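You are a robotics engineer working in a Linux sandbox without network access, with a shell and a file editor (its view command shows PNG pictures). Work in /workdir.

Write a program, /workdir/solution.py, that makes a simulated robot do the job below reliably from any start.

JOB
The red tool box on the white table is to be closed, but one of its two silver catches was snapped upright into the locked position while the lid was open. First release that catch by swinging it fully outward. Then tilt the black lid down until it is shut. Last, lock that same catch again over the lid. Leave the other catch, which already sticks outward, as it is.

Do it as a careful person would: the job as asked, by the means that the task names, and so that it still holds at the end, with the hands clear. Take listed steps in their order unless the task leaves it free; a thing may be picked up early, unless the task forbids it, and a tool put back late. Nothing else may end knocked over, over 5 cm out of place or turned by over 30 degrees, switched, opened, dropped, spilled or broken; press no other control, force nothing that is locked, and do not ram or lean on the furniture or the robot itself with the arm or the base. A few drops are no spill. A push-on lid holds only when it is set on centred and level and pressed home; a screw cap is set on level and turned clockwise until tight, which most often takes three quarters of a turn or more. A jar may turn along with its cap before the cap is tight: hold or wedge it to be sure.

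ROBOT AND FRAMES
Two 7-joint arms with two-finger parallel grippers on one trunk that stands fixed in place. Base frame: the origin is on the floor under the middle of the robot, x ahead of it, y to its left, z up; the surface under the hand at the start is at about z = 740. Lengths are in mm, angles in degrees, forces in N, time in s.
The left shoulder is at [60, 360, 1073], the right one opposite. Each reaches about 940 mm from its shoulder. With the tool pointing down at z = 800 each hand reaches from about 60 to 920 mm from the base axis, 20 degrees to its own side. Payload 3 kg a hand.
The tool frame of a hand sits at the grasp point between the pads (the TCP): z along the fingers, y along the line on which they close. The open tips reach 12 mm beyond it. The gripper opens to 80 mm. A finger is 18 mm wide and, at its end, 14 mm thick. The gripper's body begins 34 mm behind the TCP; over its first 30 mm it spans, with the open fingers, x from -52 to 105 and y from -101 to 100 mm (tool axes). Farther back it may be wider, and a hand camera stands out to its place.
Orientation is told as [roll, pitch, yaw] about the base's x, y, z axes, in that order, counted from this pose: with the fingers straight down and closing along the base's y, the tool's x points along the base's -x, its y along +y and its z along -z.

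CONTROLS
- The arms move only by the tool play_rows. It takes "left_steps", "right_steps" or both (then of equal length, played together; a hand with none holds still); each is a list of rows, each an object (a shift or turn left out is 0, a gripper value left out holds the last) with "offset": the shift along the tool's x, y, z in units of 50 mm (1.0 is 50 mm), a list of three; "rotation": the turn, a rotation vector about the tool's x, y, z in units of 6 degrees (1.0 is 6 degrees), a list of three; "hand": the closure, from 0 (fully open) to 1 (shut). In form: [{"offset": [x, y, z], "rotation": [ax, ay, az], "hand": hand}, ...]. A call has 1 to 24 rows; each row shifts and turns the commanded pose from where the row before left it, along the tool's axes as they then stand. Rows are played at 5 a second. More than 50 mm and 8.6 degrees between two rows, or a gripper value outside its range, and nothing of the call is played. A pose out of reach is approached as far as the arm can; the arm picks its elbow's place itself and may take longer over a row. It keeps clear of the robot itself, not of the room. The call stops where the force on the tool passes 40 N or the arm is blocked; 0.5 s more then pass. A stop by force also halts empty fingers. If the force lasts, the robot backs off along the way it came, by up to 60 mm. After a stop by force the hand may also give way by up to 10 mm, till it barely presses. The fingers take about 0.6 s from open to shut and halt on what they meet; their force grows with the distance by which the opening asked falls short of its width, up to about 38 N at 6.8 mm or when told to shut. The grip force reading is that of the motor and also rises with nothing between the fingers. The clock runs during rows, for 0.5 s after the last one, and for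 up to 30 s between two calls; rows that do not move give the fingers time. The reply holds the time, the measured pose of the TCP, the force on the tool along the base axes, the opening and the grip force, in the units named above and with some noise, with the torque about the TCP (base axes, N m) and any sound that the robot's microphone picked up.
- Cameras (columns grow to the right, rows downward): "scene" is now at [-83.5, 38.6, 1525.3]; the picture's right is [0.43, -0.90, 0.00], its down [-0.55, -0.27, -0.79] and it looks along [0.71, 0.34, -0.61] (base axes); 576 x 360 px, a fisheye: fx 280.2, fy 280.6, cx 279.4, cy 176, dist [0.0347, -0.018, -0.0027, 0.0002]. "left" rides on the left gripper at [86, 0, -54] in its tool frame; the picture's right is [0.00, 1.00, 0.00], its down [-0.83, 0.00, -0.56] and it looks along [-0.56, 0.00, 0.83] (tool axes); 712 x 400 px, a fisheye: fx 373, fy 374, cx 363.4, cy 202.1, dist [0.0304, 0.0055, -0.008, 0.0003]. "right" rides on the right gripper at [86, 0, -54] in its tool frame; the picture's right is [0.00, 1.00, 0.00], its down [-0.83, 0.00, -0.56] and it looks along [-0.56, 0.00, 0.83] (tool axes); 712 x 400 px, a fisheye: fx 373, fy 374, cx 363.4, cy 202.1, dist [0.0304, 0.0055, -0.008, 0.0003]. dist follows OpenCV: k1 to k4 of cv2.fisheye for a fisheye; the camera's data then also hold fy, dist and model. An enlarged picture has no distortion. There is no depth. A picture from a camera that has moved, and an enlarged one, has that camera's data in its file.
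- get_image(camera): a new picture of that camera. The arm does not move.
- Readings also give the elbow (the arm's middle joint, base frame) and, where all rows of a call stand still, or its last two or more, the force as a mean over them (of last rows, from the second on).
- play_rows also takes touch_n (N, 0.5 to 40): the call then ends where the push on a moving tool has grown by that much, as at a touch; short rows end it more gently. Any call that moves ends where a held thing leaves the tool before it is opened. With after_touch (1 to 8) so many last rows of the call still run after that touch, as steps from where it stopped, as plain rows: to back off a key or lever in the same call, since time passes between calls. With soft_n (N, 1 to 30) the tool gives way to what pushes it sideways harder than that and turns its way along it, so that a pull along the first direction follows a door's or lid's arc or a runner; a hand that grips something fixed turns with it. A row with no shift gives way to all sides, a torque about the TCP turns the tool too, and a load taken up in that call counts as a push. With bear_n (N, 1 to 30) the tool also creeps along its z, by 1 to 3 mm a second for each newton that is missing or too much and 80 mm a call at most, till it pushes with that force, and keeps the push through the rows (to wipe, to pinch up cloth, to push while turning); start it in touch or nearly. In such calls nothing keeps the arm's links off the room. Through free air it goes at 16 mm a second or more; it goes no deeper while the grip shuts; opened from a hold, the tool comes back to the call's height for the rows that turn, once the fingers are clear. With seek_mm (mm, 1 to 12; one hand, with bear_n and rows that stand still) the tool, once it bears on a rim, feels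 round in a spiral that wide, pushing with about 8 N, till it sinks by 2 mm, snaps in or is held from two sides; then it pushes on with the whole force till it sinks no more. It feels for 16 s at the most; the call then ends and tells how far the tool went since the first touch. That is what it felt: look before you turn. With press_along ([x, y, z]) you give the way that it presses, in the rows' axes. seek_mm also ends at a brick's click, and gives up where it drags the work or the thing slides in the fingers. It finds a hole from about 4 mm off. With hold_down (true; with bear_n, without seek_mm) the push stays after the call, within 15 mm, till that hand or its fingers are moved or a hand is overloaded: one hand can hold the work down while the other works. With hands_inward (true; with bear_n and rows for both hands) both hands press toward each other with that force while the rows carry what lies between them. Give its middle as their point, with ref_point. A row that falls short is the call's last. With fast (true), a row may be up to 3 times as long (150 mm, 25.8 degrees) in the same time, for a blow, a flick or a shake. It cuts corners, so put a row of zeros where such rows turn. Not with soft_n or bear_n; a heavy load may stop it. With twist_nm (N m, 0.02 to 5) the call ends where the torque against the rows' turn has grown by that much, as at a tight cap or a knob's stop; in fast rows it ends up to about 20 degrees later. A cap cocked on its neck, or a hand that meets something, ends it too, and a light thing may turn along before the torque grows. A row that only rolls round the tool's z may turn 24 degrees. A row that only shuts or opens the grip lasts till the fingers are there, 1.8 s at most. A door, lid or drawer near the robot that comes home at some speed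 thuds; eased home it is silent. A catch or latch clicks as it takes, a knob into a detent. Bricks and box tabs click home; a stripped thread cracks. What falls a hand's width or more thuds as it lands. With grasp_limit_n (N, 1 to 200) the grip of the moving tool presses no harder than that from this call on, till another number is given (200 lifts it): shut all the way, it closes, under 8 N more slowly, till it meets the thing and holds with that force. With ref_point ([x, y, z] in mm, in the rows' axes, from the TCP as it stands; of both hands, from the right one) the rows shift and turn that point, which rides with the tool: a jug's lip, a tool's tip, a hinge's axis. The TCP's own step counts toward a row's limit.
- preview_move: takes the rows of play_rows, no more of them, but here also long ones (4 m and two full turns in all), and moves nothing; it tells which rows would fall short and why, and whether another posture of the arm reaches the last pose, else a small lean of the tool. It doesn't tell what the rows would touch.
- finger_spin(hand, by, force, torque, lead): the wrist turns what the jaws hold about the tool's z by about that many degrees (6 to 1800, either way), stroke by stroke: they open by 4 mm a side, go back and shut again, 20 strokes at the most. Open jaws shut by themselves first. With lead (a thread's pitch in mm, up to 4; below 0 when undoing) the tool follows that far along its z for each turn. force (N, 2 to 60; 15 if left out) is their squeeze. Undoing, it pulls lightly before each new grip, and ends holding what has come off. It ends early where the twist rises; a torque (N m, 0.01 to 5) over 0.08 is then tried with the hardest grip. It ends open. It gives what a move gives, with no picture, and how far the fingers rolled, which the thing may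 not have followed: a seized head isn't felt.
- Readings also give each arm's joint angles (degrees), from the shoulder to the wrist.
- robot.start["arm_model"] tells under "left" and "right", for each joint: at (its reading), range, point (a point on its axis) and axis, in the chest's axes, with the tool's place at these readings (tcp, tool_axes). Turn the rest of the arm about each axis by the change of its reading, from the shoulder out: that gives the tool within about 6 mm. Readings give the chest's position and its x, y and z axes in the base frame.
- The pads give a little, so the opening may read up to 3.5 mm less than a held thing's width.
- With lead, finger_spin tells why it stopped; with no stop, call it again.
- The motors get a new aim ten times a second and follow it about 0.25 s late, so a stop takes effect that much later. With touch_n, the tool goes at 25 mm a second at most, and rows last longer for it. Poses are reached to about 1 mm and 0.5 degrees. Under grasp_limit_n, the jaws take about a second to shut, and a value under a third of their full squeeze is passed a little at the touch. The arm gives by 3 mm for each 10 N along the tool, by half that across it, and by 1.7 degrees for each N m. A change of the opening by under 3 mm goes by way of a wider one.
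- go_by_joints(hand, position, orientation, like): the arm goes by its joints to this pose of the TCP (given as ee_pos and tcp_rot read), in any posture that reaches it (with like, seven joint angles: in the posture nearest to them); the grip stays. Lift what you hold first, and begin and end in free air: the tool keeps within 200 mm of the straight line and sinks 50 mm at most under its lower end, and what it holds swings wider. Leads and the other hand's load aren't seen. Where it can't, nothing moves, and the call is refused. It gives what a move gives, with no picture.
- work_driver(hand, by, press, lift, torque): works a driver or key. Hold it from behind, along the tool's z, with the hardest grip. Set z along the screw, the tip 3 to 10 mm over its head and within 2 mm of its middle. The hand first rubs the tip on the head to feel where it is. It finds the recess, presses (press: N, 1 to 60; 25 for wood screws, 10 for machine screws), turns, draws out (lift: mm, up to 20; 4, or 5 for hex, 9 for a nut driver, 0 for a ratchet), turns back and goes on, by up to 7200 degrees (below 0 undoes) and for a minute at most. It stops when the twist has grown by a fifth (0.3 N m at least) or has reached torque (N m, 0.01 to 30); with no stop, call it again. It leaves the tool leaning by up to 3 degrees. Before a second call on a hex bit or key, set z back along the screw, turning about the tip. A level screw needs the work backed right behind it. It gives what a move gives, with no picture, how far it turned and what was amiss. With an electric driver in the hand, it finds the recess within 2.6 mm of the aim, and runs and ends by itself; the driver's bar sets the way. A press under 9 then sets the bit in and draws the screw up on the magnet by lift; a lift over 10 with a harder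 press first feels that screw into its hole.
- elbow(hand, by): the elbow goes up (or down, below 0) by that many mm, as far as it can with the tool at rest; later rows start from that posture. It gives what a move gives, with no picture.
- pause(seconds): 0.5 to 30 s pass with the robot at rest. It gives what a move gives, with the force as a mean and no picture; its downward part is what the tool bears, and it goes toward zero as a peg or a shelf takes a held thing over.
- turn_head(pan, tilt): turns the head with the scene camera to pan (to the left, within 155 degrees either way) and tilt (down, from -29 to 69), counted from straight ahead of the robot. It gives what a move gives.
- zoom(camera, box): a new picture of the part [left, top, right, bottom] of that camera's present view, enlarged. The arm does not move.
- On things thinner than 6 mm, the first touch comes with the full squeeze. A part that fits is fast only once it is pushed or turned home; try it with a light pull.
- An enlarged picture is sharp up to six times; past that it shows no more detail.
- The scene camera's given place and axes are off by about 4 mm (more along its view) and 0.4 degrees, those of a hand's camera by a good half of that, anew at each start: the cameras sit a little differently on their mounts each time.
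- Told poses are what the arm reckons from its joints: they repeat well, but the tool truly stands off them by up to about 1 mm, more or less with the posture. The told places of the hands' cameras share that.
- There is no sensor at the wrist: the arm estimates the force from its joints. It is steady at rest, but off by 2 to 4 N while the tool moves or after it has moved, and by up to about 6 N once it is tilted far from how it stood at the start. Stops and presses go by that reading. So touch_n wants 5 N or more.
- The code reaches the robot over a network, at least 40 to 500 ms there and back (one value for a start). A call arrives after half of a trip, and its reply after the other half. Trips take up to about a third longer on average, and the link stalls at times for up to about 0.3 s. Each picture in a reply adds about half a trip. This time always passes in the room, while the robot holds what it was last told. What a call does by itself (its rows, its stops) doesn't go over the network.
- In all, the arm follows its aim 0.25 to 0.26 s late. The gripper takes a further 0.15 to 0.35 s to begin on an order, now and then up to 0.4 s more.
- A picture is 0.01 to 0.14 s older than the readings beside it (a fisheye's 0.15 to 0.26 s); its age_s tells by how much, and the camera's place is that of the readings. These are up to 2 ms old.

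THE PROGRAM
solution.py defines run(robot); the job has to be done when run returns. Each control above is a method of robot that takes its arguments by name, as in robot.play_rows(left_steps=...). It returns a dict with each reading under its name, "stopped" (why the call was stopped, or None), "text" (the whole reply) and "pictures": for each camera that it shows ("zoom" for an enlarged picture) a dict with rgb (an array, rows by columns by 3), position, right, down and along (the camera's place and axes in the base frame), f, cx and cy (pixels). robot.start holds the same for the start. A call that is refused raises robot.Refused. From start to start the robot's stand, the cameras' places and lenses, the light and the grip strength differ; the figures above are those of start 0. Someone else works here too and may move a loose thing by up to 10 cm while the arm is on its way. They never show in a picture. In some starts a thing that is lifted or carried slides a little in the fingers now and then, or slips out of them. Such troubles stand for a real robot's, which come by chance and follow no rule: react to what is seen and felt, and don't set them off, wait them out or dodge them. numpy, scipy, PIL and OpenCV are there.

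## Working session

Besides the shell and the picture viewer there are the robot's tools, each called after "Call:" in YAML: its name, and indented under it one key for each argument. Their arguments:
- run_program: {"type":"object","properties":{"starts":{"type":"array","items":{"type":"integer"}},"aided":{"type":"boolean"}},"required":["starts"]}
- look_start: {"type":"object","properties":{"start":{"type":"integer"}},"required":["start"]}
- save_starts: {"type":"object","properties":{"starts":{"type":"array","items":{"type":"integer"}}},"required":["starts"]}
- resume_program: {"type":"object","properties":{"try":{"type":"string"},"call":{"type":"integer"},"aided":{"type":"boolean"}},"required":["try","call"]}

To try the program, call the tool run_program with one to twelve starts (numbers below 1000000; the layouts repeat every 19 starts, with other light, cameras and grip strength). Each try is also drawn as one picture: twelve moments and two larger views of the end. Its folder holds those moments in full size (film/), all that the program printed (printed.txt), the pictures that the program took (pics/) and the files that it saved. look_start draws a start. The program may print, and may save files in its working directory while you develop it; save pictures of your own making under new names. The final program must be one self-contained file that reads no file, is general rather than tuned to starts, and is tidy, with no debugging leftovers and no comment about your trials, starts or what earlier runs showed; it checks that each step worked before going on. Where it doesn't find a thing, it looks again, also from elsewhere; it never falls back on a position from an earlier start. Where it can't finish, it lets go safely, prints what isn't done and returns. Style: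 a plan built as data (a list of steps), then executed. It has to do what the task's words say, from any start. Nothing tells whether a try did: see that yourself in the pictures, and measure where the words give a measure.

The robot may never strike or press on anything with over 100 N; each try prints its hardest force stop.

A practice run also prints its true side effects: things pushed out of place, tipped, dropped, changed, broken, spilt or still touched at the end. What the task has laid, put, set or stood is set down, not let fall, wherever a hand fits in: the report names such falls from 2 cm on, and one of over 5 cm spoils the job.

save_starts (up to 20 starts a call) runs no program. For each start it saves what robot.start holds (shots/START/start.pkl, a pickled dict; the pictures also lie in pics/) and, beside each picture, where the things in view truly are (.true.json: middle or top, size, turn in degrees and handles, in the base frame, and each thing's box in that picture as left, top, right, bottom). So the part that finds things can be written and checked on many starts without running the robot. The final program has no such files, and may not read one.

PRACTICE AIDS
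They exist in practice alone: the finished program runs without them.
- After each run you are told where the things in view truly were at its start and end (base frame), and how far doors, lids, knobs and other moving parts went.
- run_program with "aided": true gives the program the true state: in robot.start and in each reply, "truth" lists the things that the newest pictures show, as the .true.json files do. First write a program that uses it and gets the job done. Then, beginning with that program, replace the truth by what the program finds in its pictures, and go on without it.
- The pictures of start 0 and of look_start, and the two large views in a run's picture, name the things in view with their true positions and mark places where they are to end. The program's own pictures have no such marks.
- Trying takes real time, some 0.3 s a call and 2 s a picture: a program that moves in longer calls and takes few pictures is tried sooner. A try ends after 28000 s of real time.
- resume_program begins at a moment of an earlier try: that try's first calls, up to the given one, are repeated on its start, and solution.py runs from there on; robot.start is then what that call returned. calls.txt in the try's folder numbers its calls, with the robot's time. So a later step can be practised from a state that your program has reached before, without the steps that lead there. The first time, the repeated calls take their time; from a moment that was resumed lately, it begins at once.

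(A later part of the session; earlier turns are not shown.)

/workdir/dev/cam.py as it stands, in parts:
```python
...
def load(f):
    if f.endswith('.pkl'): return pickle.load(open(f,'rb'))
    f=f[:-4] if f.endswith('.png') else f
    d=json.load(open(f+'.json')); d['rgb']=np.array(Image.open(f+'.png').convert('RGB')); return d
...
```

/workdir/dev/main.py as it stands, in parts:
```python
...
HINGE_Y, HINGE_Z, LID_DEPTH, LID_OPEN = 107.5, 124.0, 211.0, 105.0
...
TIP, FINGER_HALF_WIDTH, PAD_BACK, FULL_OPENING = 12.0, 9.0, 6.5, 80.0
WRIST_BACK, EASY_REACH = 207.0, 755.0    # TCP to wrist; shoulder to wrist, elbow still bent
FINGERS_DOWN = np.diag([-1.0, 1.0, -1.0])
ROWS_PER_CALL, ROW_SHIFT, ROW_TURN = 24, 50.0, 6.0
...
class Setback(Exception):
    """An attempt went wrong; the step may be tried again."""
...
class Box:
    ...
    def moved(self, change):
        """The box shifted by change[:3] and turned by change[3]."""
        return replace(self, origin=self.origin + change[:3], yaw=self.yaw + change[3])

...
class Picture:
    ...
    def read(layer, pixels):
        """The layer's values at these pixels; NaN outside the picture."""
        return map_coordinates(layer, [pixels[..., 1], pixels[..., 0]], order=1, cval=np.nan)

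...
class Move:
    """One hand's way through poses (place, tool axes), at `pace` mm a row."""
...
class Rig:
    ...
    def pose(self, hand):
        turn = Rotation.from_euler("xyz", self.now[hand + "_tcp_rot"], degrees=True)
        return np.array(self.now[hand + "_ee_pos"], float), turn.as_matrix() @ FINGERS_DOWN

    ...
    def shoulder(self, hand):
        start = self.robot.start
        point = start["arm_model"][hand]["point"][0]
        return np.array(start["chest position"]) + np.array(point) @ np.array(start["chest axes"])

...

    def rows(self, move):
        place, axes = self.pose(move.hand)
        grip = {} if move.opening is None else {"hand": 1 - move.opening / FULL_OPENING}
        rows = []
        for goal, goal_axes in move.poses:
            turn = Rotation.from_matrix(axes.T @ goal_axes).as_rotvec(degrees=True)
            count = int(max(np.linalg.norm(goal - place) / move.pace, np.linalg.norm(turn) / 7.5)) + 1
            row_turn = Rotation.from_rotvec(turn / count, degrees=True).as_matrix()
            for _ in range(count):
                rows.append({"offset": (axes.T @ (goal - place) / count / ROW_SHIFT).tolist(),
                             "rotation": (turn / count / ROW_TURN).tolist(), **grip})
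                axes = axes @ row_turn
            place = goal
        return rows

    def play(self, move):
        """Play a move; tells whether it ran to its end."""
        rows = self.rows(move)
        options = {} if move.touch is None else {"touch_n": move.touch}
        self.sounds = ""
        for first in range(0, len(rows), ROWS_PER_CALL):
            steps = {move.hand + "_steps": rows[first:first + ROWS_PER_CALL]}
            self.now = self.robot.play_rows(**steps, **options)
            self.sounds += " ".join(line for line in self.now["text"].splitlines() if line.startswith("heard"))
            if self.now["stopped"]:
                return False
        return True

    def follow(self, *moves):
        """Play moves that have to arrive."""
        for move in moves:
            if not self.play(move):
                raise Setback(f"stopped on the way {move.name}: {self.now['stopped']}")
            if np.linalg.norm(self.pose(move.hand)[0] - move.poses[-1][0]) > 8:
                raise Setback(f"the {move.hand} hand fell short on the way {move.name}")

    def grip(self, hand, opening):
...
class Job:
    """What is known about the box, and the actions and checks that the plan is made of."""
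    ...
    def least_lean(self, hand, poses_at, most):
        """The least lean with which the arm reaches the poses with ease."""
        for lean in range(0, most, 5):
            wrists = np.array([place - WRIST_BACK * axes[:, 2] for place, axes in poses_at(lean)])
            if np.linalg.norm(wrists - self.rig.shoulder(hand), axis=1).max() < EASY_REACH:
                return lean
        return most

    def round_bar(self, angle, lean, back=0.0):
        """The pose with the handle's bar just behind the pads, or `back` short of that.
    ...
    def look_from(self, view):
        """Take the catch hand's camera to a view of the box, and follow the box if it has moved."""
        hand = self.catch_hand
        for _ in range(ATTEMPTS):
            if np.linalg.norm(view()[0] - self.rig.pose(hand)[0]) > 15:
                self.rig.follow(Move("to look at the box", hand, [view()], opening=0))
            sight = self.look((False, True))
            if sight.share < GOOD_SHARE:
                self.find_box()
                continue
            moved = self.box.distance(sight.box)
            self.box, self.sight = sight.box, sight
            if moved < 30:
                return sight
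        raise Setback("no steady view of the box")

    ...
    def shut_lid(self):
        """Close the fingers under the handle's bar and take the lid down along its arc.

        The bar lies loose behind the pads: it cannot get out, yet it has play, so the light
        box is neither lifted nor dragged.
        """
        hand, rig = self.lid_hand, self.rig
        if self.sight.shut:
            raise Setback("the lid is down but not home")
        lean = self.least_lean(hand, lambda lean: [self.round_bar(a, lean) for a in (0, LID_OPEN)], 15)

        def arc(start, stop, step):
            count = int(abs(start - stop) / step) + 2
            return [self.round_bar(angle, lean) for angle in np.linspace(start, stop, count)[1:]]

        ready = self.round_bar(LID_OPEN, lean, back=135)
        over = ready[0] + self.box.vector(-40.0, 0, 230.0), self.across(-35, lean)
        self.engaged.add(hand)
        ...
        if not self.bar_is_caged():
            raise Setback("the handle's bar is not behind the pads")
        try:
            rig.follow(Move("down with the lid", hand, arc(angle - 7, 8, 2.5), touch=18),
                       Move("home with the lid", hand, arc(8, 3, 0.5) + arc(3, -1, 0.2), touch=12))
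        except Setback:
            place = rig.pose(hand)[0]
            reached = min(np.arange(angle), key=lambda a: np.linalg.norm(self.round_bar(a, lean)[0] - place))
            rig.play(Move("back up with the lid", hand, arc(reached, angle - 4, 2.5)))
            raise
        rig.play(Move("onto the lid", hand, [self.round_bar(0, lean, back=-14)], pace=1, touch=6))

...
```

```bash
cd /workdir && cat > dev/t12.py <<'E'
import sys,pickle,numpy as np
sys.path.insert(0,'dev')
import main as m
st=pickle.load(open('shots/0/start.pkl','rb'))
am=st['arm_model']['left']
for k,v in am.items(): print(k,np.round(v,1).tolist())
class R: start=st
job=m.Job(R)
print(job.rig.shoulder('left'))
for o in [(800,48),(750,-2),(700,-52),(750,-52),(865,-57),(892,9),(836,-103),(900,48),(906,66)]:
    job.box=m.Box(np.array([*o,740.]),0.0,1)
    out=[]
    for lean in (0,10,15,20,25):
        d=[np.linalg.norm(p-m.WRIST_BACK*a[:,2]-job.rig.shoulder('left')) for p,a in (job.round_bar(x,lean) for x in (0,10.6,105))]
        out.append(np.round(d).tolist())
    print(o,out)
E
python3 dev/t12.py; ls runs/014_start3; grep -n -i "short\|reach" runs/014_start3/calls.txt | head; tail -5 runs/014_start3/calls.txt | cut -c1-200
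```

```text
at [15.1, -8.1, 5.0, 98.1, 0.7, 90.0, 20.1]
range [[-164.0, 164.0], [-99.0, 99.0], [-164.0, 164.0], [6.0, 174.0], [-164.0, 164.0], [-33.0, 179.0], [-209.0, 119.0]]
point [[60.0, 360.0, 0.0], [60.0, 360.0, 0.0], [16.8, 371.6, 312.8], [93.5, 343.4, 324.4], [453.8, 210.6, 406.8], [453.8, 210.6, 406.8], [536.5, 180.3, 299.8]]
axis [[0.0, 0.0, -1.0], [0.3, 1.0, 0.0], [0.1, -0.0, -1.0], [0.3, 0.9, 0.0], [-0.9, 0.3, 0.0], [0.3, 0.9, -0.0], [0.0, 0.0, 1.0]]
calls.txt
film
film.png
log.txt
pics
printed.txt
solution.py
v01.pkl
v02.pkl
v03.pkl
v04.pkl
v05.pkl
v06.pkl
v07.pkl
v08.pkl
v09.pkl
v10.pkl
v11.pkl
v12.pkl
v13.pkl
v14.pkl
v15.pkl
v16.pkl
v17.pkl
v18.pkl
v19.pkl
v20.pkl
v21.pkl
v22.pkl
v23.pkl
v24.pkl
v25.pkl
v26.pkl
v27.pkl
v28.pkl
v29.pkl
104 203.2 s play_rows
105 204.9 s play_rows
106 207.0 s play_rows
107 208.3 s pause
108 208.7 s get_imageTraceback (most recent call last):
  File "/workdir/dev/t12.py", line 6, in <module>
    for k,v in am.items(): print(k,np.round(v,1).tolist())
                                   ~~~~~~~~^^^^^
    return _wrapfunc(a, 'round', decimals=decimals, out=out)
    return _wrapit(obj, method, *args, **kwds)
    result = getattr(arr, method)(*args, **kwds)
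numpy._core._exceptions._UFuncOutputCastingError: Cannot cast ufunc 'multiply' output from dtype('float64') to dtype('bool') with casting rule 'same_kind'
```

```bash
cd /workdir && sed -i 's/for k,v in am.items(): print(k,np.round(v,1).tolist())/print({k:v for k,v in am.items() if k not in ("at","range","point","axis")})/' dev/t12.py && python3 dev/t12.py; ls dev; python3 - <<'E'
import json,glob
f=sorted(glob.glob('/workdir/shots/0/pics/*scene*.true.json')+glob.glob('/workdir/shots/0/*scene*.true.json'))
print(f)
print(open(f[0]).read()[:2500])
E
```

```text
{'slides': [False, False, False, False, False, False, False], 'tcp': [536.5, 180.3, 199.8], 'tool_axes': [[-1.0, -0.0001, 0.0], [-0.0001, 1.0, -0.0001], [0.0, -0.0001, -1.0]]}
[  60.2  359.9 1072.9]
(800, 48) [[773.0, 755.0, 731.0], [743.0, 724.0, 698.0], [728.0, 709.0, 682.0], [713.0, 694.0, 666.0], [699.0, 681.0, 651.0]]
(750, -2) [[751.0, 729.0, 678.0], [721.0, 699.0, 645.0], [707.0, 684.0, 629.0], [693.0, 670.0, 614.0], [680.0, 657.0, 599.0]]
(700, -52) [[734.0, 708.0, 628.0], [706.0, 679.0, 596.0], [693.0, 666.0, 580.0], [680.0, 653.0, 565.0], [668.0, 641.0, 551.0]]
(750, -52) [[776.0, 751.0, 676.0], [747.0, 722.0, 644.0], [734.0, 708.0, 628.0], [720.0, 695.0, 613.0], [708.0, 682.0, 599.0]]
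(865, -57) [[877.0, 855.0, 788.0], [848.0, 825.0, 755.0], [834.0, 811.0, 740.0], [820.0, 797.0, 725.0], [807.0, 784.0, 710.0]]
(892, 9) [[873.0, 855.0, 816.0], [842.0, 823.0, 784.0], [827.0, 808.0, 768.0], [813.0, 794.0, 752.0], [799.0, 780.0, 737.0]]
(836, -103) [[875.0, 850.0, 761.0], [847.0, 821.0, 729.0], [833.0, 808.0, 714.0], [820.0, 794.0, 700.0], [807.0, 782.0, 686.0]]
(900, 48) [[865.0, 849.0, 828.0], [834.0, 818.0, 795.0], [819.0, 802.0, 779.0], [804.0, 788.0, 763.0], [790.0, 773.0, 748.0]]
(906, 66) [[865.0, 850.0, 836.0], [833.0, 818.0, 803.0], [818.0, 802.0, 787.0], [803.0, 787.0, 771.0], [789.0, 773.0, 756.0]]
aid.py
calib.py
cam.py
e1.py
e2.py
e3.py
e4.py
lib.py
log.py
m0.png
m1.png
m2.png
m3.png
main.py
main_v1.py
mont.py
ov.py
push.py
summ.py
sv.py
t1.py
t10.py
t11.py
t12.py
t2.py
t3.py
t4.py
t5.py
t6.py
t7.py
t8.py
t9.py
v.png
['/workdir/shots/0/pics/000_scene.true.json']
{"time_s": 0.0, "things": [{"name": "left tool box catch", "centre": [688.0, -68.0, 865.0], "handles": [[688.0, -69.0, 886.0]], "moves": "turns", "axis": [1.0, 0.0, 0.0], "pivot": [688.0, -58.0, 833.0], "now": 0.0, "shut_open": [0.0, 80.0], "box": [398, 201, 406, 219]}, {"name": "tool box lid", "centre": [800.0, 225.0, 959.0], "handles": [[800.0, 218.0, 1073.0]], "moves": "turns", "axis": [-1.0, 0.0, 0.0], "pivot": [800.0, 156.0, 864.0], "now": 105.0, "shut_open": [0.0, 105.0], "box": [312, 107, 362, 205]}, {"name": "game clock rocker", "centre": [555.0, -337.0, 800.0], "handles": [[547.0, -392.0, 800.0], [563.0, -283.0, 810.0]], "moves": "turns", "axis": [-0.99, 0.14, 0.0], "pivot": [555.0, -337.0, 794.0], "now": -5.0, "shut_open": [-5.0, 5.0], "box": [444, 252, 484, 287]}]}
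```

```bash
cd /workdir && cp dev/main.py dev/main_v2.py && python3 - <<'E'
s=open('dev/main.py').read()
def rep(a,b):
    global s
    assert s.count(a)==1,(a,s.count(a))
    s=s.replace(a,b)
rep('''WRIST_BACK, EASY_REACH = 207.0, 755.0    # TCP to wrist; shoulder to wrist, elbow still bent
''','''WRIST_BACK = 207.0                       # from the TCP to the wrist
EASY_REACH, FULL_REACH = 755.0, 808.0    # from the shoulder to the wrist: elbow bent, and straight
''')
rep('''    def rows(self, move):
        place, axes = self.pose(move.hand)
        grip = {} if move.opening is None else {"hand": 1 - move.opening / FULL_OPENING}
        rows = []
''','''    def rows(self, move):
        """The rows of a move, and the place that each of them leads to."""
        place, axes = self.pose(move.hand)
        grip = {} if move.opening is None else {"hand": 1 - move.opening / FULL_OPENING}
        rows, places = [], []
''')
rep('''                axes = axes @ row_turn
            place = goal
        return rows

    def play(self, move):
        """Play a move; tells whether it ran to its end."""
        rows = self.rows(move)
''','''                axes = axes @ row_turn
            places += list(np.linspace(place, goal, count + 1)[1:])
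            place = goal
        return rows, places

    def play(self, move):
        """Play a move until it is stopped or falls short; tells whether the hand arrived."""
        rows, places = self.rows(move)
''')
rep('''            steps = {move.hand + "_steps": rows[first:first + ROWS_PER_CALL]}
            self.now = self.robot.play_rows(**steps, **options)
''','''            part = slice(first, first + ROWS_PER_CALL)
            self.now = self.robot.play_rows(**{move.hand + "_steps": rows[part]}, **options)
''')
rep('''            if self.now["stopped"]:
                return False
''','''            if self.now["stopped"] or np.linalg.norm(self.pose(move.hand)[0] - places[part][-1]) > 8:
                return False
''')
rep('''                raise Setback(f"stopped on the way {move.name}: {self.now['stopped']}")
            if np.linalg.norm(self.pose(move.hand)[0] - move.poses[-1][0]) > 8:
                raise Setback(f"the {move.hand} hand fell short on the way {move.name}")
''','''                raise Setback(f"{move.hand} hand, on the way {move.name}: {self.now['stopped'] or 'fell short'}")
''')
rep('''        """The least lean with which the arm reaches the poses with ease."""
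        for lean in range(0, most, 5):
            wrists = np.array([place - WRIST_BACK * axes[:, 2] for place, axes in poses_at(lean)])
            if np.linalg.norm(wrists - self.rig.shoulder(hand), axis=1).max() < EASY_REACH:
                return lean
        return most
''','''        """The least lean with which the arm reaches the poses: with ease if it can, else at all."""
        for reach in (EASY_REACH, FULL_REACH - 15, FULL_REACH):
            for lean in range(0, most + 1, 5):
                wrists = np.array([place - WRIST_BACK * axes[:, 2] for place, axes in poses_at(lean)])
                if np.linalg.norm(wrists - self.rig.shoulder(hand), axis=1).max() < reach:
                    return lean
        raise Setback(f"the box is out of the {hand} hand's reach")
''')
rep('''                self.rig.follow(Move("to look at the box", hand, [view()], opening=0))
''','''                self.rig.play(Move("to look at the box", hand, [view()], opening=0))
                if self.rig.now["stopped"]:
                    raise Setback("the way to a view of the box is blocked")
''')
rep('''Take the catch hand's camera to a view of the box, and follow the box if it has moved.''','''Take the catch hand's camera towards a view of the box, and follow the box if it has moved.''')
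rep("for a in (0, LID_OPEN)], 15)","for a in (0, LID_OPEN)], 25)")
rep("arc(reached, angle - 4, 2.5)","arc(reached + 5, angle - 4, 2.5)")
open('dev/main.py','w').write(s)
E
awk 'length>112' dev/main.py
cat > dev/lean.py <<'E'

_ll=Job.least_lean
def _ll2(s,h,p,most):
    return most if h==s.lid_hand else _ll(s,h,p,most)
Job.least_lean=_ll2
E
cat dev/main.py dev/log.py dev/lean.py > solution.py; python3 -c "import solution"
python3 - <<'E'
import json
for i in range(19):
    t={x['name']:x for x in json.load(open(f'/workdir/shots/{i}/pics/000_scene.true.json'))['things']}
    print(i,[(n[:5],t[n]['now'],t[n]['pivot'][:2]) for n in t if 'catch' in n])
E
```

```text
                raise Setback(f"{move.hand} hand, on the way {move.name}: {self.now['stopped'] or 'fell short'}")
0 [('left ', 0.0, [688.0, -58.0])]
1 [('left ', 0.0, [638.0, -108.0])]
2 [('left ', 0.0, [588.0, -158.0])]
3 [('left ', 0.0, [638.0, -158.0])]
4 [('left ', 0.0, [688.0, -58.0])]
5 [('left ', 0.0, [638.0, -108.0])]
6 [('left ', 0.0, [588.0, -158.0])]
7 [('left ', 0.0, [638.0, -158.0])]
8 [('left ', 0.0, [688.0, -58.0])]
9 [('left ', 0.0, [638.0, -108.0])]
10 [('left ', 0.0, [588.0, -158.0])]
11 [('left ', 0.0, [638.0, -158.0])]
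12 [('left ', 0.0, [688.0, -58.0])]
13 [('left ', 0.0, [638.0, -108.0])]
14 [('left ', 0.0, [588.0, -158.0])]
15 [('left ', 0.0, [638.0, -158.0])]
16 [('left ', 0.0, [588.0, -158.0])]
17 [('left ', 0.0, [638.0, -158.0])]
18 [('left ', 0.0, [638.0, -158.0])]
```

```bash
cd /workdir && python3 - <<'E'
s=open('dev/main.py').read()
def rep(a,b):
    global s
    assert s.count(a)==1,(a,s.count(a))
    s=s.replace(a,b)
rep('''                raise Setback(f"{move.hand} hand, on the way {move.name}: {self.now['stopped'] or 'fell short'}")
''','''                why = self.now["stopped"] or "it fell short"
                raise Setback(f"the {move.hand} hand did not get {move.name}: {why}")
''')
open('dev/main.py','w').write(s)
E
grep -o 'Move("[^"]*"' dev/main.py; cat dev/main.py dev/log.py dev/lean.py > solution.py; python3 -c "import solution"
```

```text
Move("up for a wider view"
Move("to look at the box"
Move("close to the catch"
Move("over the catch"
Move("behind the catch"
Move("out with the catch"
Move("down to the catch's stop"
Move("behind the lid"
Move("up to the handle"
Move("past the bar"
Move("against the lid"
Move("down with the lid"
Move("home with the lid"
Move("back up with the lid"
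Move("onto the lid"
Move("before the catch"
Move("up to the catch"
Move("under the catch"
Move("up with the catch"
Move("home with the catch"
Move("away from the box"
```

Call:
run_program:
  starts: [0,3]
  aided: true

```text
start 0: the program ran to its end; ended at 120 s after 68 calls; force stops 0; side effects: none; picture: runs/015_start0/film.png
truly, at the start (base frame, mm): left tool box catch middle [688.0, -68.0, 865.0], turned to 0.0 degrees (shut 0.0, open 80.0); tool box lid middle [800.0, 225.0, 959.0], turned to 105.0 degrees (shut 0.0, open 105.0); game clock rocker middle [555.0, -337.0, 800.0], turned to -5.0 degrees (shut -5.0, open 5.0)
truly, at the end (base frame, mm): left tool box catch middle [688.0, -69.0, 865.0], turned to 0.1 degrees (shut 0.0, open 80.0); tool box lid middle [800.0, 46.0, 907.0], turned to -0.0 degrees (shut 0.0, open 105.0); elbow minus button middle [845.0, -243.0, 768.0], slid to -0.0 (shut 0.0, open 2.0); down button middle [843.0, -211.0, 768.0], slid to -0.0 (shut 0.0, open 2.0); save button middle [814.0, -176.0, 768.0], slid to -0.0 (shut 0.0, open 2.0); button pad middle [795.0, -226.0, 753.0], turned 93.0 degrees; go button middle [841.0, -175.0, 768.0], slid to -0.0 (shut 0.0, open 2.0); home button middle [877.0, -257.0, 768.0], slid to -0.0 (shut 0.0, open 2.0); game clock rocker middle [555.0, -337.0, 800.0], turned to -5.0 degrees (shut -5.0, open 5.0); right tool box catch middle [912.0, -92.0, 829.0], turned to 80.0 degrees (shut 0.0, open 80.0); game clock middle [584.0, -341.0, 766.0], turned 82.0 degrees; piece tray middle [870.0, -435.0, 751.0], turned 86.0 degrees; tool box middle [800.0, 46.0, 801.0], turned 0.0 degrees
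truly, parts that move: left tool box catch turns from 0 (shut) to 80 (open) degrees: 0 at the start, 0 to 80 on the way, 0.1 at the end; tool box lid turns from 0 (shut) to 105 (open) degrees: 105 at the start, -0 to 105 on the way, -0 at the end; game clock rocker turns from -5 (shut) to 5 (open) degrees: -5 at the start, -5 to -5 on the way, -5 at the end; game clock power switch slides from 0 (shut) to 12 (open) mm: 12 at the start, 12 to 12 on the way, 12 at the end; game clock time button slides from 0 (shut) to 2 (open) mm: -0 at the start, -0 to -0 on the way, -0 at the end; save button slides from 0 (shut) to 2 (open) mm: -0 at the start, -0 to -0 on the way, -0 at the end; game clock reset button slides from 0 (shut) to 2 (open) mm: -0 at the start, -0 to -0 on the way, -0 at the end; up button slides from 0 (shut) to 2 (open) mm: -0 at the start, -0 to -0 on the way, -0 at the end
Done: find the tool box
Done: calibrate the hand's camera on it
Done: pick out the upright catch
Done: swing that catch fully outward
Done: tilt the lid down until it is shut
Done: lock that catch over the lid
Done: take the hands clear

start 3: the program ran to its end; ended at 129 s after 68 calls; force stops 0; side effects: none; picture: runs/015_start3/film.png
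truly, at the start (base frame, mm): left tool box catch middle [638.0, -168.0, 865.0], turned to 0.0 degrees (shut 0.0, open 80.0); tool box lid middle [750.0, 125.0, 959.0], turned to 105.0 degrees (shut 0.0, open 105.0)
truly, at the end (base frame, mm): left tool box catch middle [639.0, -173.0, 865.0], turned to 0.1 degrees (shut 0.0, open 80.0); tool box lid middle [750.0, -57.0, 907.0], turned to -0.0 degrees (shut 0.0, open 105.0); elbow minus button middle [795.0, -343.0, 768.0], slid to -0.0 (shut 0.0, open 2.0); shoulder minus button middle [797.0, -375.0, 768.0], slid to -0.0 (shut 0.0, open 2.0); down button middle [793.0, -311.0, 768.0], slid to -0.0 (shut 0.0, open 2.0); button pad middle [745.0, -326.0, 753.0], turned 93.0 degrees; save button middle [764.0, -276.0, 768.0], slid to -0.0 (shut 0.0, open 2.0); home button middle [827.0, -357.0, 768.0], slid to -0.0 (shut 0.0, open 2.0); go button middle [791.0, -275.0, 768.0], slid to -0.0 (shut 0.0, open 2.0); game clock rocker middle [505.0, -437.0, 800.0], turned to -5.0 degrees (shut -5.0, open 5.0); right tool box catch middle [863.0, -194.0, 829.0], turned to 80.0 degrees (shut 0.0, open 80.0); game clock middle [534.0, -441.0, 766.0], turned 82.0 degrees; piece tray middle [820.0, -535.0, 751.0], turned 86.0 degrees; tool box middle [750.0, -57.0, 801.0], turned 0.0 degrees
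truly, parts that move: left tool box catch turns from 0 (shut) to 80 (open) degrees: 0 at the start, 0 to 80 on the way, 0.1 at the end; tool box lid turns from 0 (shut) to 105 (open) degrees: 105 at the start, 0 to 105 on the way, -0 at the end; game clock rocker turns from -5 (shut) to 5 (open) degrees: -5 at the start, -5 to -5 on the way, -5 at the end; game clock power switch slides from 0 (shut) to 12 (open) mm: 12 at the start, 12 to 12 on the way, 12 at the end; button pad power switch slides from 0 (shut) to 12 (open) mm: 12 at the start, 12 to 12 on the way, 12 at the end; game clock time button slides from 0 (shut) to 2 (open) mm: -0 at the start, -0 to -0 on the way, -0 at the end; save button slides from 0 (shut) to 2 (open) mm: -0 at the start, -0 to -0 on the way, -0 at the end; game clock reset button slides from 0 (shut) to 2 (open) mm: -0 at the start, -0 to -0 on the way, -0 at the end
Done: find the tool box
Done: calibrate the hand's camera on it
Done: pick out the upright catch
Done: swing that catch fully outward
Done: tilt the lid down until it is shut
Done: lock that catch over the lid
Done: take the hands clear
```

```bash
cd /workdir && for s in 0 3; do grep -v "fit \|picture" runs/015_start$s/log.txt | sed -n '/behind the lid/,/before the catch/p' | cut -c1-230; echo; done
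```

```text
 54.4 behind the lid         [718.6, 372.0, 921.1] F [1.0, -1.6, -4.2] w 36.2   [80.0, 105.0, '-'] ([800.0, 156.0, 864.0], 'pivot')
        lid 104.5
 59.9 up to the handle       [757.7, 290.3, 933.9] F [-0.8, -1.0, -5.0] w 36.2   [80.0, 105.0, '-'] ([800.0, 156.0, 864.0], 'pivot')
 64.4 past the bar           [773.0, 255.7, 941.3] F [1.0, -2.1, -4.5] w 36.2   [80.0, 105.0, '-'] ([800.0, 156.0, 864.0], 'pivot')
 66.8 against the lid        [775.2, 241.8, 952.8] F [-0.2, 1.1, -3.8] w 36.5   [80.0, 98.2, '-'] ([800.0, 156.0, 864.0], 'pivot')
 68.9 grip 6.0 [775.5, 242.7, 953.5] F [-0.3, 3.2, -2.6] w 7.0 1.5  [80.0, 99.8, '-'] ([800.0, 155.0, 864.0], 'pivot')
 80.0 down with the lid      [774.3, 60.2, 948.7] F [-1.1, 2.0, -8.1] w 6.7   [80.0, 7.0, 80.0] ([800.0, 46.0, 801.0], 0.0, 0)
 87.9 home with the lid      [774.1, 49.7, 937.0] F [-2.7, 2.1, -3.3] w 7.0   [80.0, -0.0, 80.0] ([800.0, 46.0, 801.0], 0.0, 0)
 90.3 onto the lid           [776.3, 49.5, 934.4] F [-1.7, 0.7, 0.5] w 6.7 STOP stopped in row 8 (left hand): the force on the tool changed by as much  [80.0, -0.0, 80.0] ([800.0, 46.0, 801.0], 0.0, 0)
 92.5 grip 36.0 [775.3, 49.4, 934.4] F [-1.0, -1.0, 2.5] w 35.8 0.0  [80.0, -0.0, 80.0] ([800.0, 46.0, 801.0], 0.0, 0)
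 97.6 away from the box      [566.4, 149.7, 1205.4] F [-1.2, 0.1, 0.9] w 35.8   [80.0, -0.0, 80.0] ([800.0, 46.0, 801.0], 0.0, 0)
        lid 0.0
        lid 0.0
        catch -1 80.5
102.7 before the catch       [688.5, -239.7, 894.2] F [-2.9, 2.3, 0.7] w 0.0   [80.0, -0.0, 80.0] ([800.0, 46.0, 801.0], 0.0, 0)

 58.7 behind the lid         [664.8, 271.1, 922.1] F [0.0, -1.6, -2.1] w 36.4   [80.0, 105.0, '-'] ([750.0, 56.0, 864.0], 'pivot')
        lid 104.0
 64.8 up to the handle       [702.6, 191.5, 935.4] F [-0.3, 0.6, -5.1] w 36.4   [80.0, 105.0, '-'] ([750.0, 56.0, 864.0], 'pivot')
 69.9 past the bar           [718.9, 156.2, 941.4] F [0.1, -0.1, -1.7] w 36.4   [80.0, 105.0, '-'] ([750.0, 56.0, 864.0], 'pivot')
 72.4 against the lid        [721.9, 141.9, 953.8] F [-1.0, 2.2, -4.9] w 36.4   [80.0, 98.6, '-'] ([750.0, 56.0, 864.0], 'pivot')
 74.5 grip 6.0 [722.0, 143.4, 955.5] F [0.8, 3.4, -0.7] w 7.2 0.7  [80.0, 100.2, '-'] ([750.0, 55.0, 864.0], 'pivot')
 86.1 down with the lid      [722.4, -37.7, 948.4] F [0.0, 2.5, -7.7] w 6.5   [80.0, 7.1, 80.0] ([750.0, -54.0, 801.0], 0.0, 0)
 94.2 home with the lid      [722.5, -51.6, 936.3] F [0.7, 2.9, -6.6] w 6.8   [80.0, 0.0, 80.0] ([750.0, -57.0, 801.0], 0.0, 0)
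 97.0 onto the lid           [724.4, -49.9, 934.4] F [-1.0, 0.0, -1.4] w 6.8 STOP stopped in row 9 (left hand): the force on the tool changed by as much  [80.0, -0.0, 80.0] ([750.0, -57.0, 801.0], 0.0, 0)
 99.3 grip 36.0 [723.5, -49.9, 934.5] F [0.1, 1.5, -1.8] w 36.0 0.1  [80.0, -0.0, 80.0] ([750.0, -57.0, 801.0], 0.0, 0)
104.4 away from the box      [513.7, 46.8, 1206.7] F [0.5, -0.8, -2.0] w 36.0   [80.0, -0.0, 80.0] ([750.0, -57.0, 801.0], 0.0, 0)
        lid 0.0
        lid 0.0
        catch -1 80.0
110.0 before the catch       [639.8, -343.1, 895.4] F [0.7, 2.4, -1.2] w 0.0   [80.0, -0.0, 80.0] ([750.0, -57.0, 801.0], 0.0, 0)
```

View /workdir/runs/015_start3/film.png

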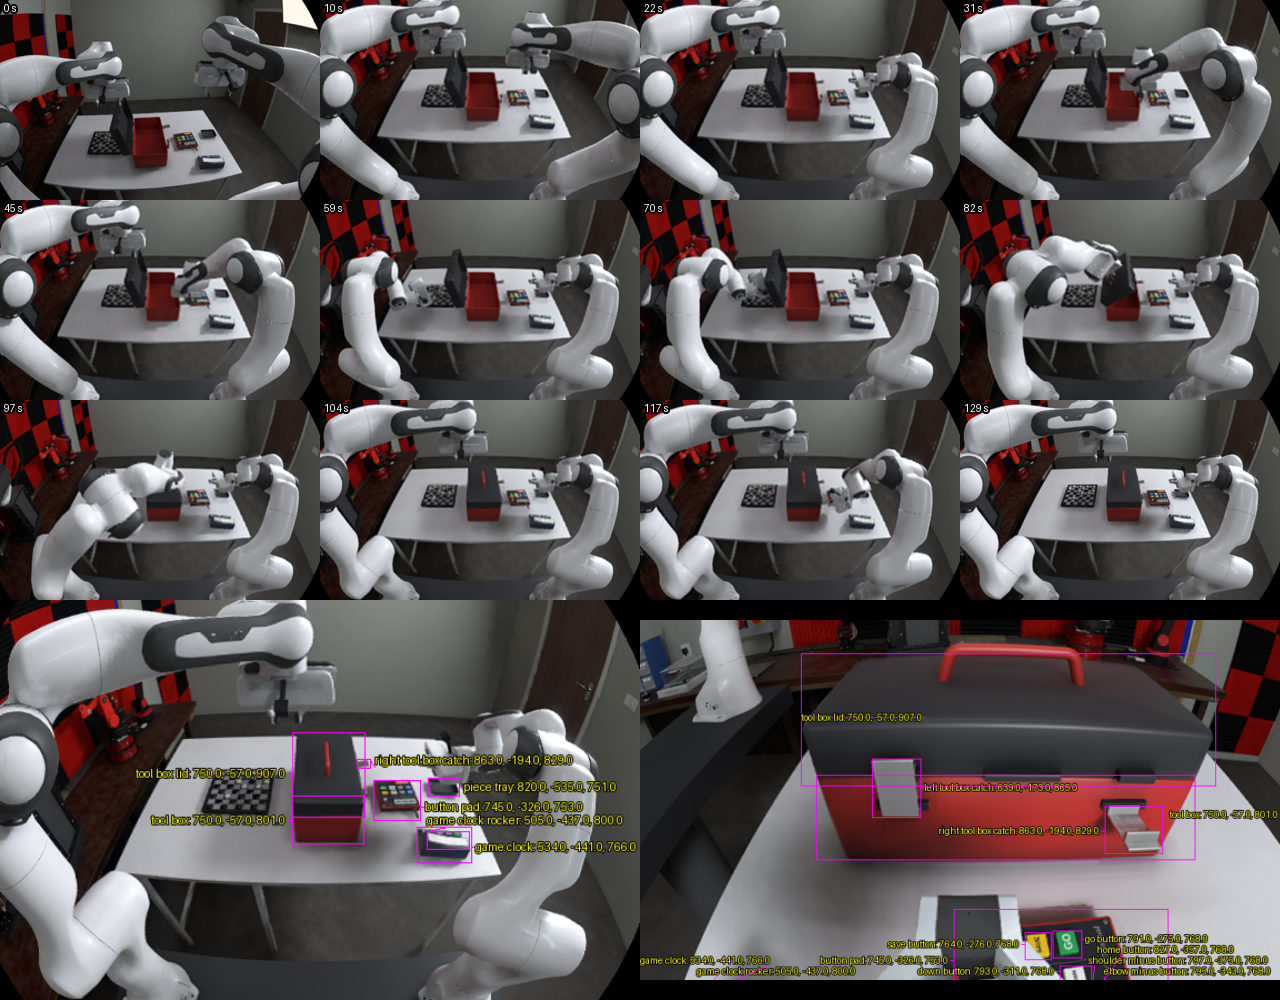

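```bash
cd /workdir && python3 - <<'E'
s=open('dev/main.py').read()
def rep(a,b):
    global s
    assert s.count(a)==1,(a,s.count(a))
    s=s.replace(a,b)
rep('''        """The least lean with which the arm reaches the poses: with ease if it can, else at all."""
        for reach in (EASY_REACH, FULL_REACH - 15, FULL_REACH):
            for lean in range(0, most + 1, 5):
                wrists = np.array([place - WRIST_BACK * axes[:, 2] for place, axes in poses_at(lean)])
                if np.linalg.norm(wrists - self.rig.shoulder(hand), axis=1).max() < reach:
                    return lean
        raise Setback(f"the box is out of the {hand} hand's reach")
''','''        """The least lean with which the arm reaches the poses with ease, or else the most."""
        for lean in range(0, most + 1, 5):
            wrists = np.array([place - WRIST_BACK * axes[:, 2] for place, axes in poses_at(lean)])
            stretch = np.linalg.norm(wrists - self.rig.shoulder(hand), axis=1).max()
            if stretch < (EASY_REACH if lean < most else FULL_REACH):
                return lean
        raise Setback(f"the box is out of the {hand} hand's reach")
''')
rep('''raise Setback(f"the {move.hand} hand did not get {move.name}: {why}")''','''raise Setback(f"{move.hand} hand, on its way {move.name}: {why}")''')
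open('dev/main.py','w').write(s)
E
awk 'length>112' dev/main.py; cat dev/main.py dev/log.py dev/push.py > solution.py; python3 -c "import solution"
```

```text
(no output)
```

Call:
run_program:
  starts: [0,3]
  aided: true

```text
start 0: the program crashed; ended at 40 s after 23 calls; force stops 0; side effects: tool box was pushed out of place; picture: runs/016_start0/film.png
truly, at the start (base frame, mm): left tool box catch middle [688.0, -68.0, 865.0], turned to 0.0 degrees (shut 0.0, open 80.0); tool box lid middle [800.0, 225.0, 959.0], turned to 105.0 degrees (shut 0.0, open 105.0); game clock rocker middle [555.0, -337.0, 800.0], turned to -5.0 degrees (shut -5.0, open 5.0)
truly, at the end (base frame, mm): left tool box catch middle [804.0, -60.0, 865.0], turned to 0.0 degrees (shut 0.0, open 80.0); tool box lid middle [887.0, 243.0, 959.0], turned to 105.0 degrees (shut 0.0, open 105.0); button pad power switch middle [774.0, -171.0, 770.0], slid to 12.0 (shut 0.0, open 12.0); save button middle [814.0, -176.0, 768.0], slid to -0.0 (shut 0.0, open 2.0); go button middle [841.0, -175.0, 768.0], slid to -0.0 (shut 0.0, open 2.0); up button middle [816.0, -212.0, 768.0], slid to -0.0 (shut 0.0, open 2.0); down button middle [843.0, -211.0, 768.0], slid to -0.0 (shut 0.0, open 2.0); elbow plus button middle [818.0, -244.0, 768.0], slid to -0.0 (shut 0.0, open 2.0); elbow minus button middle [845.0, -243.0, 768.0], slid to -0.0 (shut 0.0, open 2.0); button pad middle [795.0, -226.0, 753.0], turned 93.0 degrees; shoulder plus button middle [820.0, -276.0, 768.0], slid to -0.0 (shut 0.0, open 2.0); shoulder minus button middle [847.0, -275.0, 768.0], slid to -0.0 (shut 0.0, open 2.0); home button middle [877.0, -257.0, 768.0], slid to -0.0 (shut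 0.0, open 2.0); right tool box catch middle [1029.0, -61.0, 829.0], turned to 80.0 degrees (shut 0.0, open 80.0); game clock power switch middle [627.0, -282.0, 762.0], slid to 12.0 (shut 0.0, open 12.0); tool box middle [904.0, 66.0, 801.0], turned 6.0 degrees
truly, parts that move: left tool box catch turns from 0 (shut) to 80 (open) degrees: 0 at the start, 0 to 0 on the way, 0 at the end; tool box lid turns from 0 (shut) to 105 (open) degrees: 105 at the start, 105 to 105 on the way, 105 at the end; game clock rocker turns from -5 (shut) to 5 (open) degrees: -5 at the start, -5 to -5 on the way, -5 at the end; game clock power switch slides from 0 (shut) to 12 (open) mm: 12 at the start, 12 to 12 on the way, 12 at the end; save button slides from 0 (shut) to 2 (open) mm: -0 at the start, -0 to -0 on the way, -0 at the end; right tool box catch turns from 0 (shut) to 80 (open) degrees: 80 at the start, 80 to 80 on the way, 80 at the end; go button slides from 0 (shut) to 2 (open) mm: -0 at the start, -0 to -0 on the way, -0 at the end; up button slides from 0 (shut) to 2 (open) mm: -0 at the start, -0 to -0 on the way, -0 at the end
Done: find the tool box
Traceback (most recent call last):
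  File "solution.py", line 801, in run
    _run(robot)
    ~~~~^^^^^^^
  File "solution.py", line 729, in run
    if not carry_out(step, job, robot.Refused):
           ~~~~~~~~~^^^^^^^^^^^^^^^^^^^^^^^^^^
  File "solution.py", line 720, in carry_out
    step.action(job)
    ~~~~~~~~~~~^^^^^
  File "solution.py", line 530, in calibrate
    mount, misfit = fit_mount([self.look_from(view) for view in views])
                               ~~~~~~~~~~~~~~^^^^^^
  File "solution.py", line 506, in look_from
    self.rig.play(Move("to look at the box", hand, [view()], opening=0))
    ~~~~~~~~~~~~~^^^^^^^^^^^^^^^^^^^^^^^^^^^^^^^^^^^^^^^^^^^^^^^^^^^^^^^
  File "solution.py", line 747, in _play2
    _p(f"{l['time_s']:5.1f} {m.name[:22]:22}",l[h+'_ee_pos'],'F',l[h+'_wrist_force'],'w',l[h+'_grip_width'],'' if r else 'STOP '+l['stopped'][:70],s.sounds,*_truth(l))
                                                                                                                                 ~~~~~~~~~~~~^^^^^
TypeError: 'NoneType' object is not subscriptable

start 3: the program crashed; ended at 27 s after 11 calls; force stops 0; side effects: tool box was pushed out of place; picture: runs/016_start3/film.png
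truly, at the start (base frame, mm): left tool box catch middle [638.0, -168.0, 865.0], turned to 0.0 degrees (shut 0.0, open 80.0); tool box lid middle [750.0, 125.0, 959.0], turned to 105.0 degrees (shut 0.0, open 105.0)
truly, at the end (base frame, mm): left tool box catch middle [751.0, -169.0, 865.0], turned to 0.0 degrees (shut 0.0, open 80.0); tool box lid middle [864.0, 124.0, 959.0], turned to 105.0 degrees (shut 0.0, open 105.0); checker middle [726.0, 168.0, 761.0], turned -89.0 degrees; checker middle [699.0, 195.0, 761.0], turned 10.0 degrees; checker middle [727.0, 223.0, 761.0], turned -162.0 degrees; tool box middle [863.0, -55.0, 801.0], turned 0.0 degrees; checker middle [698.0, 251.0, 761.0], turned 147.0 degrees; checker middle [808.0, 195.0, 761.0], turned -90.0 degrees; checker middle [753.0, 251.0, 761.0], turned -62.0 degrees; checkers board middle [734.0, 267.0, 750.0], turned 0.0 degrees; checker middle [727.0, 278.0, 761.0], turned 152.0 degrees; button pad power switch middle [724.0, -271.0, 770.0], slid to 12.0 (shut 0.0, open 12.0); checker middle [699.0, 306.0, 761.0], turned 112.0 degrees; checker middle [810.0, 251.0, 761.0], turned 145.0 degrees
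truly, parts that move: left tool box catch turns from 0 (shut) to 80 (open) degrees: 0 at the start, 0 to 0 on the way, 0 at the end; tool box lid turns from 0 (shut) to 105 (open) degrees: 105 at the start, 105 to 105 on the way, 105 at the end; button pad power switch slides from 0 (shut) to 12 (open) mm: 12 at the start, 12 to 12 on the way, 12 at the end; right tool box catch turns from 0 (shut) to 80 (open) degrees: 80 at the start, 80 to 80 on the way, 80 at the end; save button slides from 0 (shut) to 2 (open) mm: -0 at the start, -0 to -0 on the way, -0 at the end; go button slides from 0 (shut) to 2 (open) mm: -0 at the start, -0 to -0 on the way, -0 at the end
Traceback (most recent call last):
  File "solution.py", line 787, in run
    rig.play(Move('dev',"right",[(P[0]+[0,0,130],ax),(P[0],ax)],opening=0));rig.play(Move('dev',"right",[(p,ax) for p in P[1:4]],pace=8));rig.play(Move('dev',"right",[(P[4],ax),home]))
                                                                                                                                          ~~~~~~~~^^^^^^^^^^^^^^^^^^^^^^^^^^^^^^^^^^^^^^
  File "solution.py", line 747, in _play2
    _p(f"{l['time_s']:5.1f} {m.name[:22]:22}",l[h+'_ee_pos'],'F',l[h+'_wrist_force'],'w',l[h+'_grip_width'],'' if r else 'STOP '+l['stopped'][:70],s.sounds,*_truth(l))
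                                                                                                                                 ~~~~~~~~~~~~^^^^^
TypeError: 'NoneType' object is not subscriptable
```

```bash
cd /workdir && sed -i "s/'STOP '+l\['stopped'\]\[:70\]/'STOP '+(l['stopped'] or 'SHORT '+l['text'][:300].replace(chr(10),' | '))[:200]/" dev/log.py && grep -n "SHORT" dev/log.py | cut -c1-250; cat dev/main.py dev/log.py dev/push.py > solution.py; python3 -c "import solution"
```

```text
15:    _p(f"{l['time_s']:5.1f} {m.name[:22]:22}",l[h+'_ee_pos'],'F',l[h+'_wrist_force'],'w',l[h+'_grip_width'],'' if r else 'STOP '+(l['stopped'] or 'SHORT '+l['text'][:300].replace(chr(10),' | '))[:200],s.sounds,*_truth(l))
```

Call:
run_program:
  starts: [0,3]
  aided: true

```text
start 0: the program ran to its end; ended at 137 s after 83 calls; force stops 0; side effects: tool box was pushed out of place; picture: runs/017_start0/film.png
truly, at the start (base frame, mm): left tool box catch middle [688.0, -68.0, 865.0], turned to 0.0 degrees (shut 0.0, open 80.0); tool box lid middle [800.0, 225.0, 959.0], turned to 105.0 degrees (shut 0.0, open 105.0); game clock rocker middle [555.0, -337.0, 800.0], turned to -5.0 degrees (shut -5.0, open 5.0)
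truly, at the end (base frame, mm): left tool box catch middle [806.0, -81.0, 829.0], turned to 80.0 degrees (shut 0.0, open 80.0); tool box lid middle [887.0, 244.0, 959.0], turned to 105.0 degrees (shut 0.0, open 105.0); go button middle [841.0, -175.0, 768.0], slid to -0.0 (shut 0.0, open 2.0); save button middle [814.0, -176.0, 768.0], slid to -0.0 (shut 0.0, open 2.0); button pad power switch middle [774.0, -171.0, 770.0], slid to 12.0 (shut 0.0, open 12.0); down button middle [843.0, -211.0, 768.0], slid to -0.0 (shut 0.0, open 2.0); up button middle [816.0, -212.0, 768.0], slid to -0.0 (shut 0.0, open 2.0); elbow minus button middle [845.0, -243.0, 768.0], slid to -0.0 (shut 0.0, open 2.0); elbow plus button middle [818.0, -244.0, 768.0], slid to -0.0 (shut 0.0, open 2.0); button pad middle [795.0, -226.0, 753.0], turned 93.0 degrees; home button middle [877.0, -257.0, 768.0], slid to -0.0 (shut 0.0, open 2.0); shoulder minus button middle [847.0, -275.0, 768.0], slid to -0.0 (shut 0.0, open 2.0); shoulder plus button middle [820.0, -276.0, 768.0], slid to -0.0 (shut 0.0, open 2.0); right tool box catch middle [1029.0, -60.0, 829.0], turned to 80.0 degrees (shut 0.0, open 80.0); tool box middle [904.0, 67.0, 801.0], turned 6.0 degrees; game clock power switch middle [627.0, -282.0, 762.0], slid to 12.0 (shut 0.0, open 12.0)
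truly, parts that move: left tool box catch turns from 0 (shut) to 80 (open) degrees: 0 at the start, 0 to 80 on the way, 80 at the end; tool box lid turns from 0 (shut) to 105 (open) degrees: 105 at the start, 105 to 105 on the way, 105 at the end; game clock rocker turns from -5 (shut) to 5 (open) degrees: -5 at the start, -5 to -5 on the way, -5 at the end; game clock power switch slides from 0 (shut) to 12 (open) mm: 12 at the start, 12 to 12 on the way, 12 at the end; save button slides from 0 (shut) to 2 (open) mm: -0 at the start, -0 to -0 on the way, -0 at the end; right tool box catch turns from 0 (shut) to 80 (open) degrees: 80 at the start, 80 to 80 on the way, 80 at the end; go button slides from 0 (shut) to 2 (open) mm: -0 at the start, -0 to -0 on the way, -0 at the end; up button slides from 0 (shut) to 2 (open) mm: -0 at the start, -0 to -0 on the way, -0 at the end
Done: find the tool box
calibrate the hand's camera on it: the views of the box do not agree
Done: calibrate the hand's camera on it
Done: pick out the upright catch
swing that catch fully outward: the box is no longer where it was seen
Not done: swing that catch fully outward; tilt the lid down until it is shut; lock that catch over the lid; take the hands clear

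start 3: the program ran to its end; ended at 206 s after 106 calls; force stops 0; side effects: tool box was pushed out of place; picture: runs/017_start3/film.png
truly, at the start (base frame, mm): left tool box catch middle [638.0, -168.0, 865.0], turned to 0.0 degrees (shut 0.0, open 80.0); tool box lid middle [750.0, 125.0, 959.0], turned to 105.0 degrees (shut 0.0, open 105.0)
truly, at the end (base frame, mm): left tool box catch middle [750.0, -176.0, 865.0], turned to 0.1 degrees (shut 0.0, open 80.0); tool box lid middle [863.0, -62.0, 907.0], turned to -0.0 degrees (shut 0.0, open 105.0); shoulder minus button middle [797.0, -375.0, 768.0], slid to -0.0 (shut 0.0, open 2.0); home button middle [827.0, -357.0, 768.0], slid to -0.0 (shut 0.0, open 2.0); elbow minus button middle [795.0, -343.0, 768.0], slid to -0.0 (shut 0.0, open 2.0); elbow plus button middle [768.0, -344.0, 768.0], slid to -0.0 (shut 0.0, open 2.0); down button middle [793.0, -311.0, 768.0], slid to -0.0 (shut 0.0, open 2.0); button pad middle [745.0, -326.0, 753.0], turned 93.0 degrees; save button middle [764.0, -276.0, 768.0], slid to -0.0 (shut 0.0, open 2.0); button pad power switch middle [724.0, -271.0, 770.0], slid to 12.0 (shut 0.0, open 12.0); right tool box catch middle [974.0, -200.0, 829.0], turned to 80.0 degrees (shut 0.0, open 80.0); piece tray middle [820.0, -535.0, 751.0], turned 86.0 degrees; game clock rocker middle [505.0, -437.0, 800.0], turned to -5.0 degrees (shut -5.0, open 5.0); game clock middle [534.0, -441.0, 766.0], turned 82.0 degrees; tool box middle [863.0, -62.0, 801.0], turned 0.0 degrees
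truly, parts that move: left tool box catch turns from 0 (shut) to 80 (open) degrees: 0 at the start, 0 to 80 on the way, 0.1 at the end; tool box lid turns from 0 (shut) to 105 (open) degrees: 105 at the start, -0 to 105 on the way, -0 at the end; button pad power switch slides from 0 (shut) to 12 (open) mm: 12 at the start, 12 to 12 on the way, 12 at the end; right tool box catch turns from 0 (shut) to 80 (open) degrees: 80 at the start, 80 to 80 on the way, 80 at the end; save button slides from 0 (shut) to 2 (open) mm: -0 at the start, -0 to -0 on the way, -0 at the end; go button slides from 0 (shut) to 2 (open) mm: -0 at the start, -0 to -0 on the way, -0 at the end; game clock power switch slides from 0 (shut) to 12 (open) mm: 12 at the start, 12 to 12 on the way, 12 at the end; up button slides from 0 (shut) to 2 (open) mm: -0 at the start, -0 to -0 on the way, -0 at the end
Done: find the tool box
Done: calibrate the hand's camera on it
Done: pick out the upright catch
swing that catch fully outward: the box is no longer where it was seen
Done: swing that catch fully outward
tilt the lid down until it is shut: the box is no longer where it was seen
Done: tilt the lid down until it is shut
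lock that catch over the lid: the box is no longer where it was seen
Done: lock that catch over the lid
Done: take the hands clear
```

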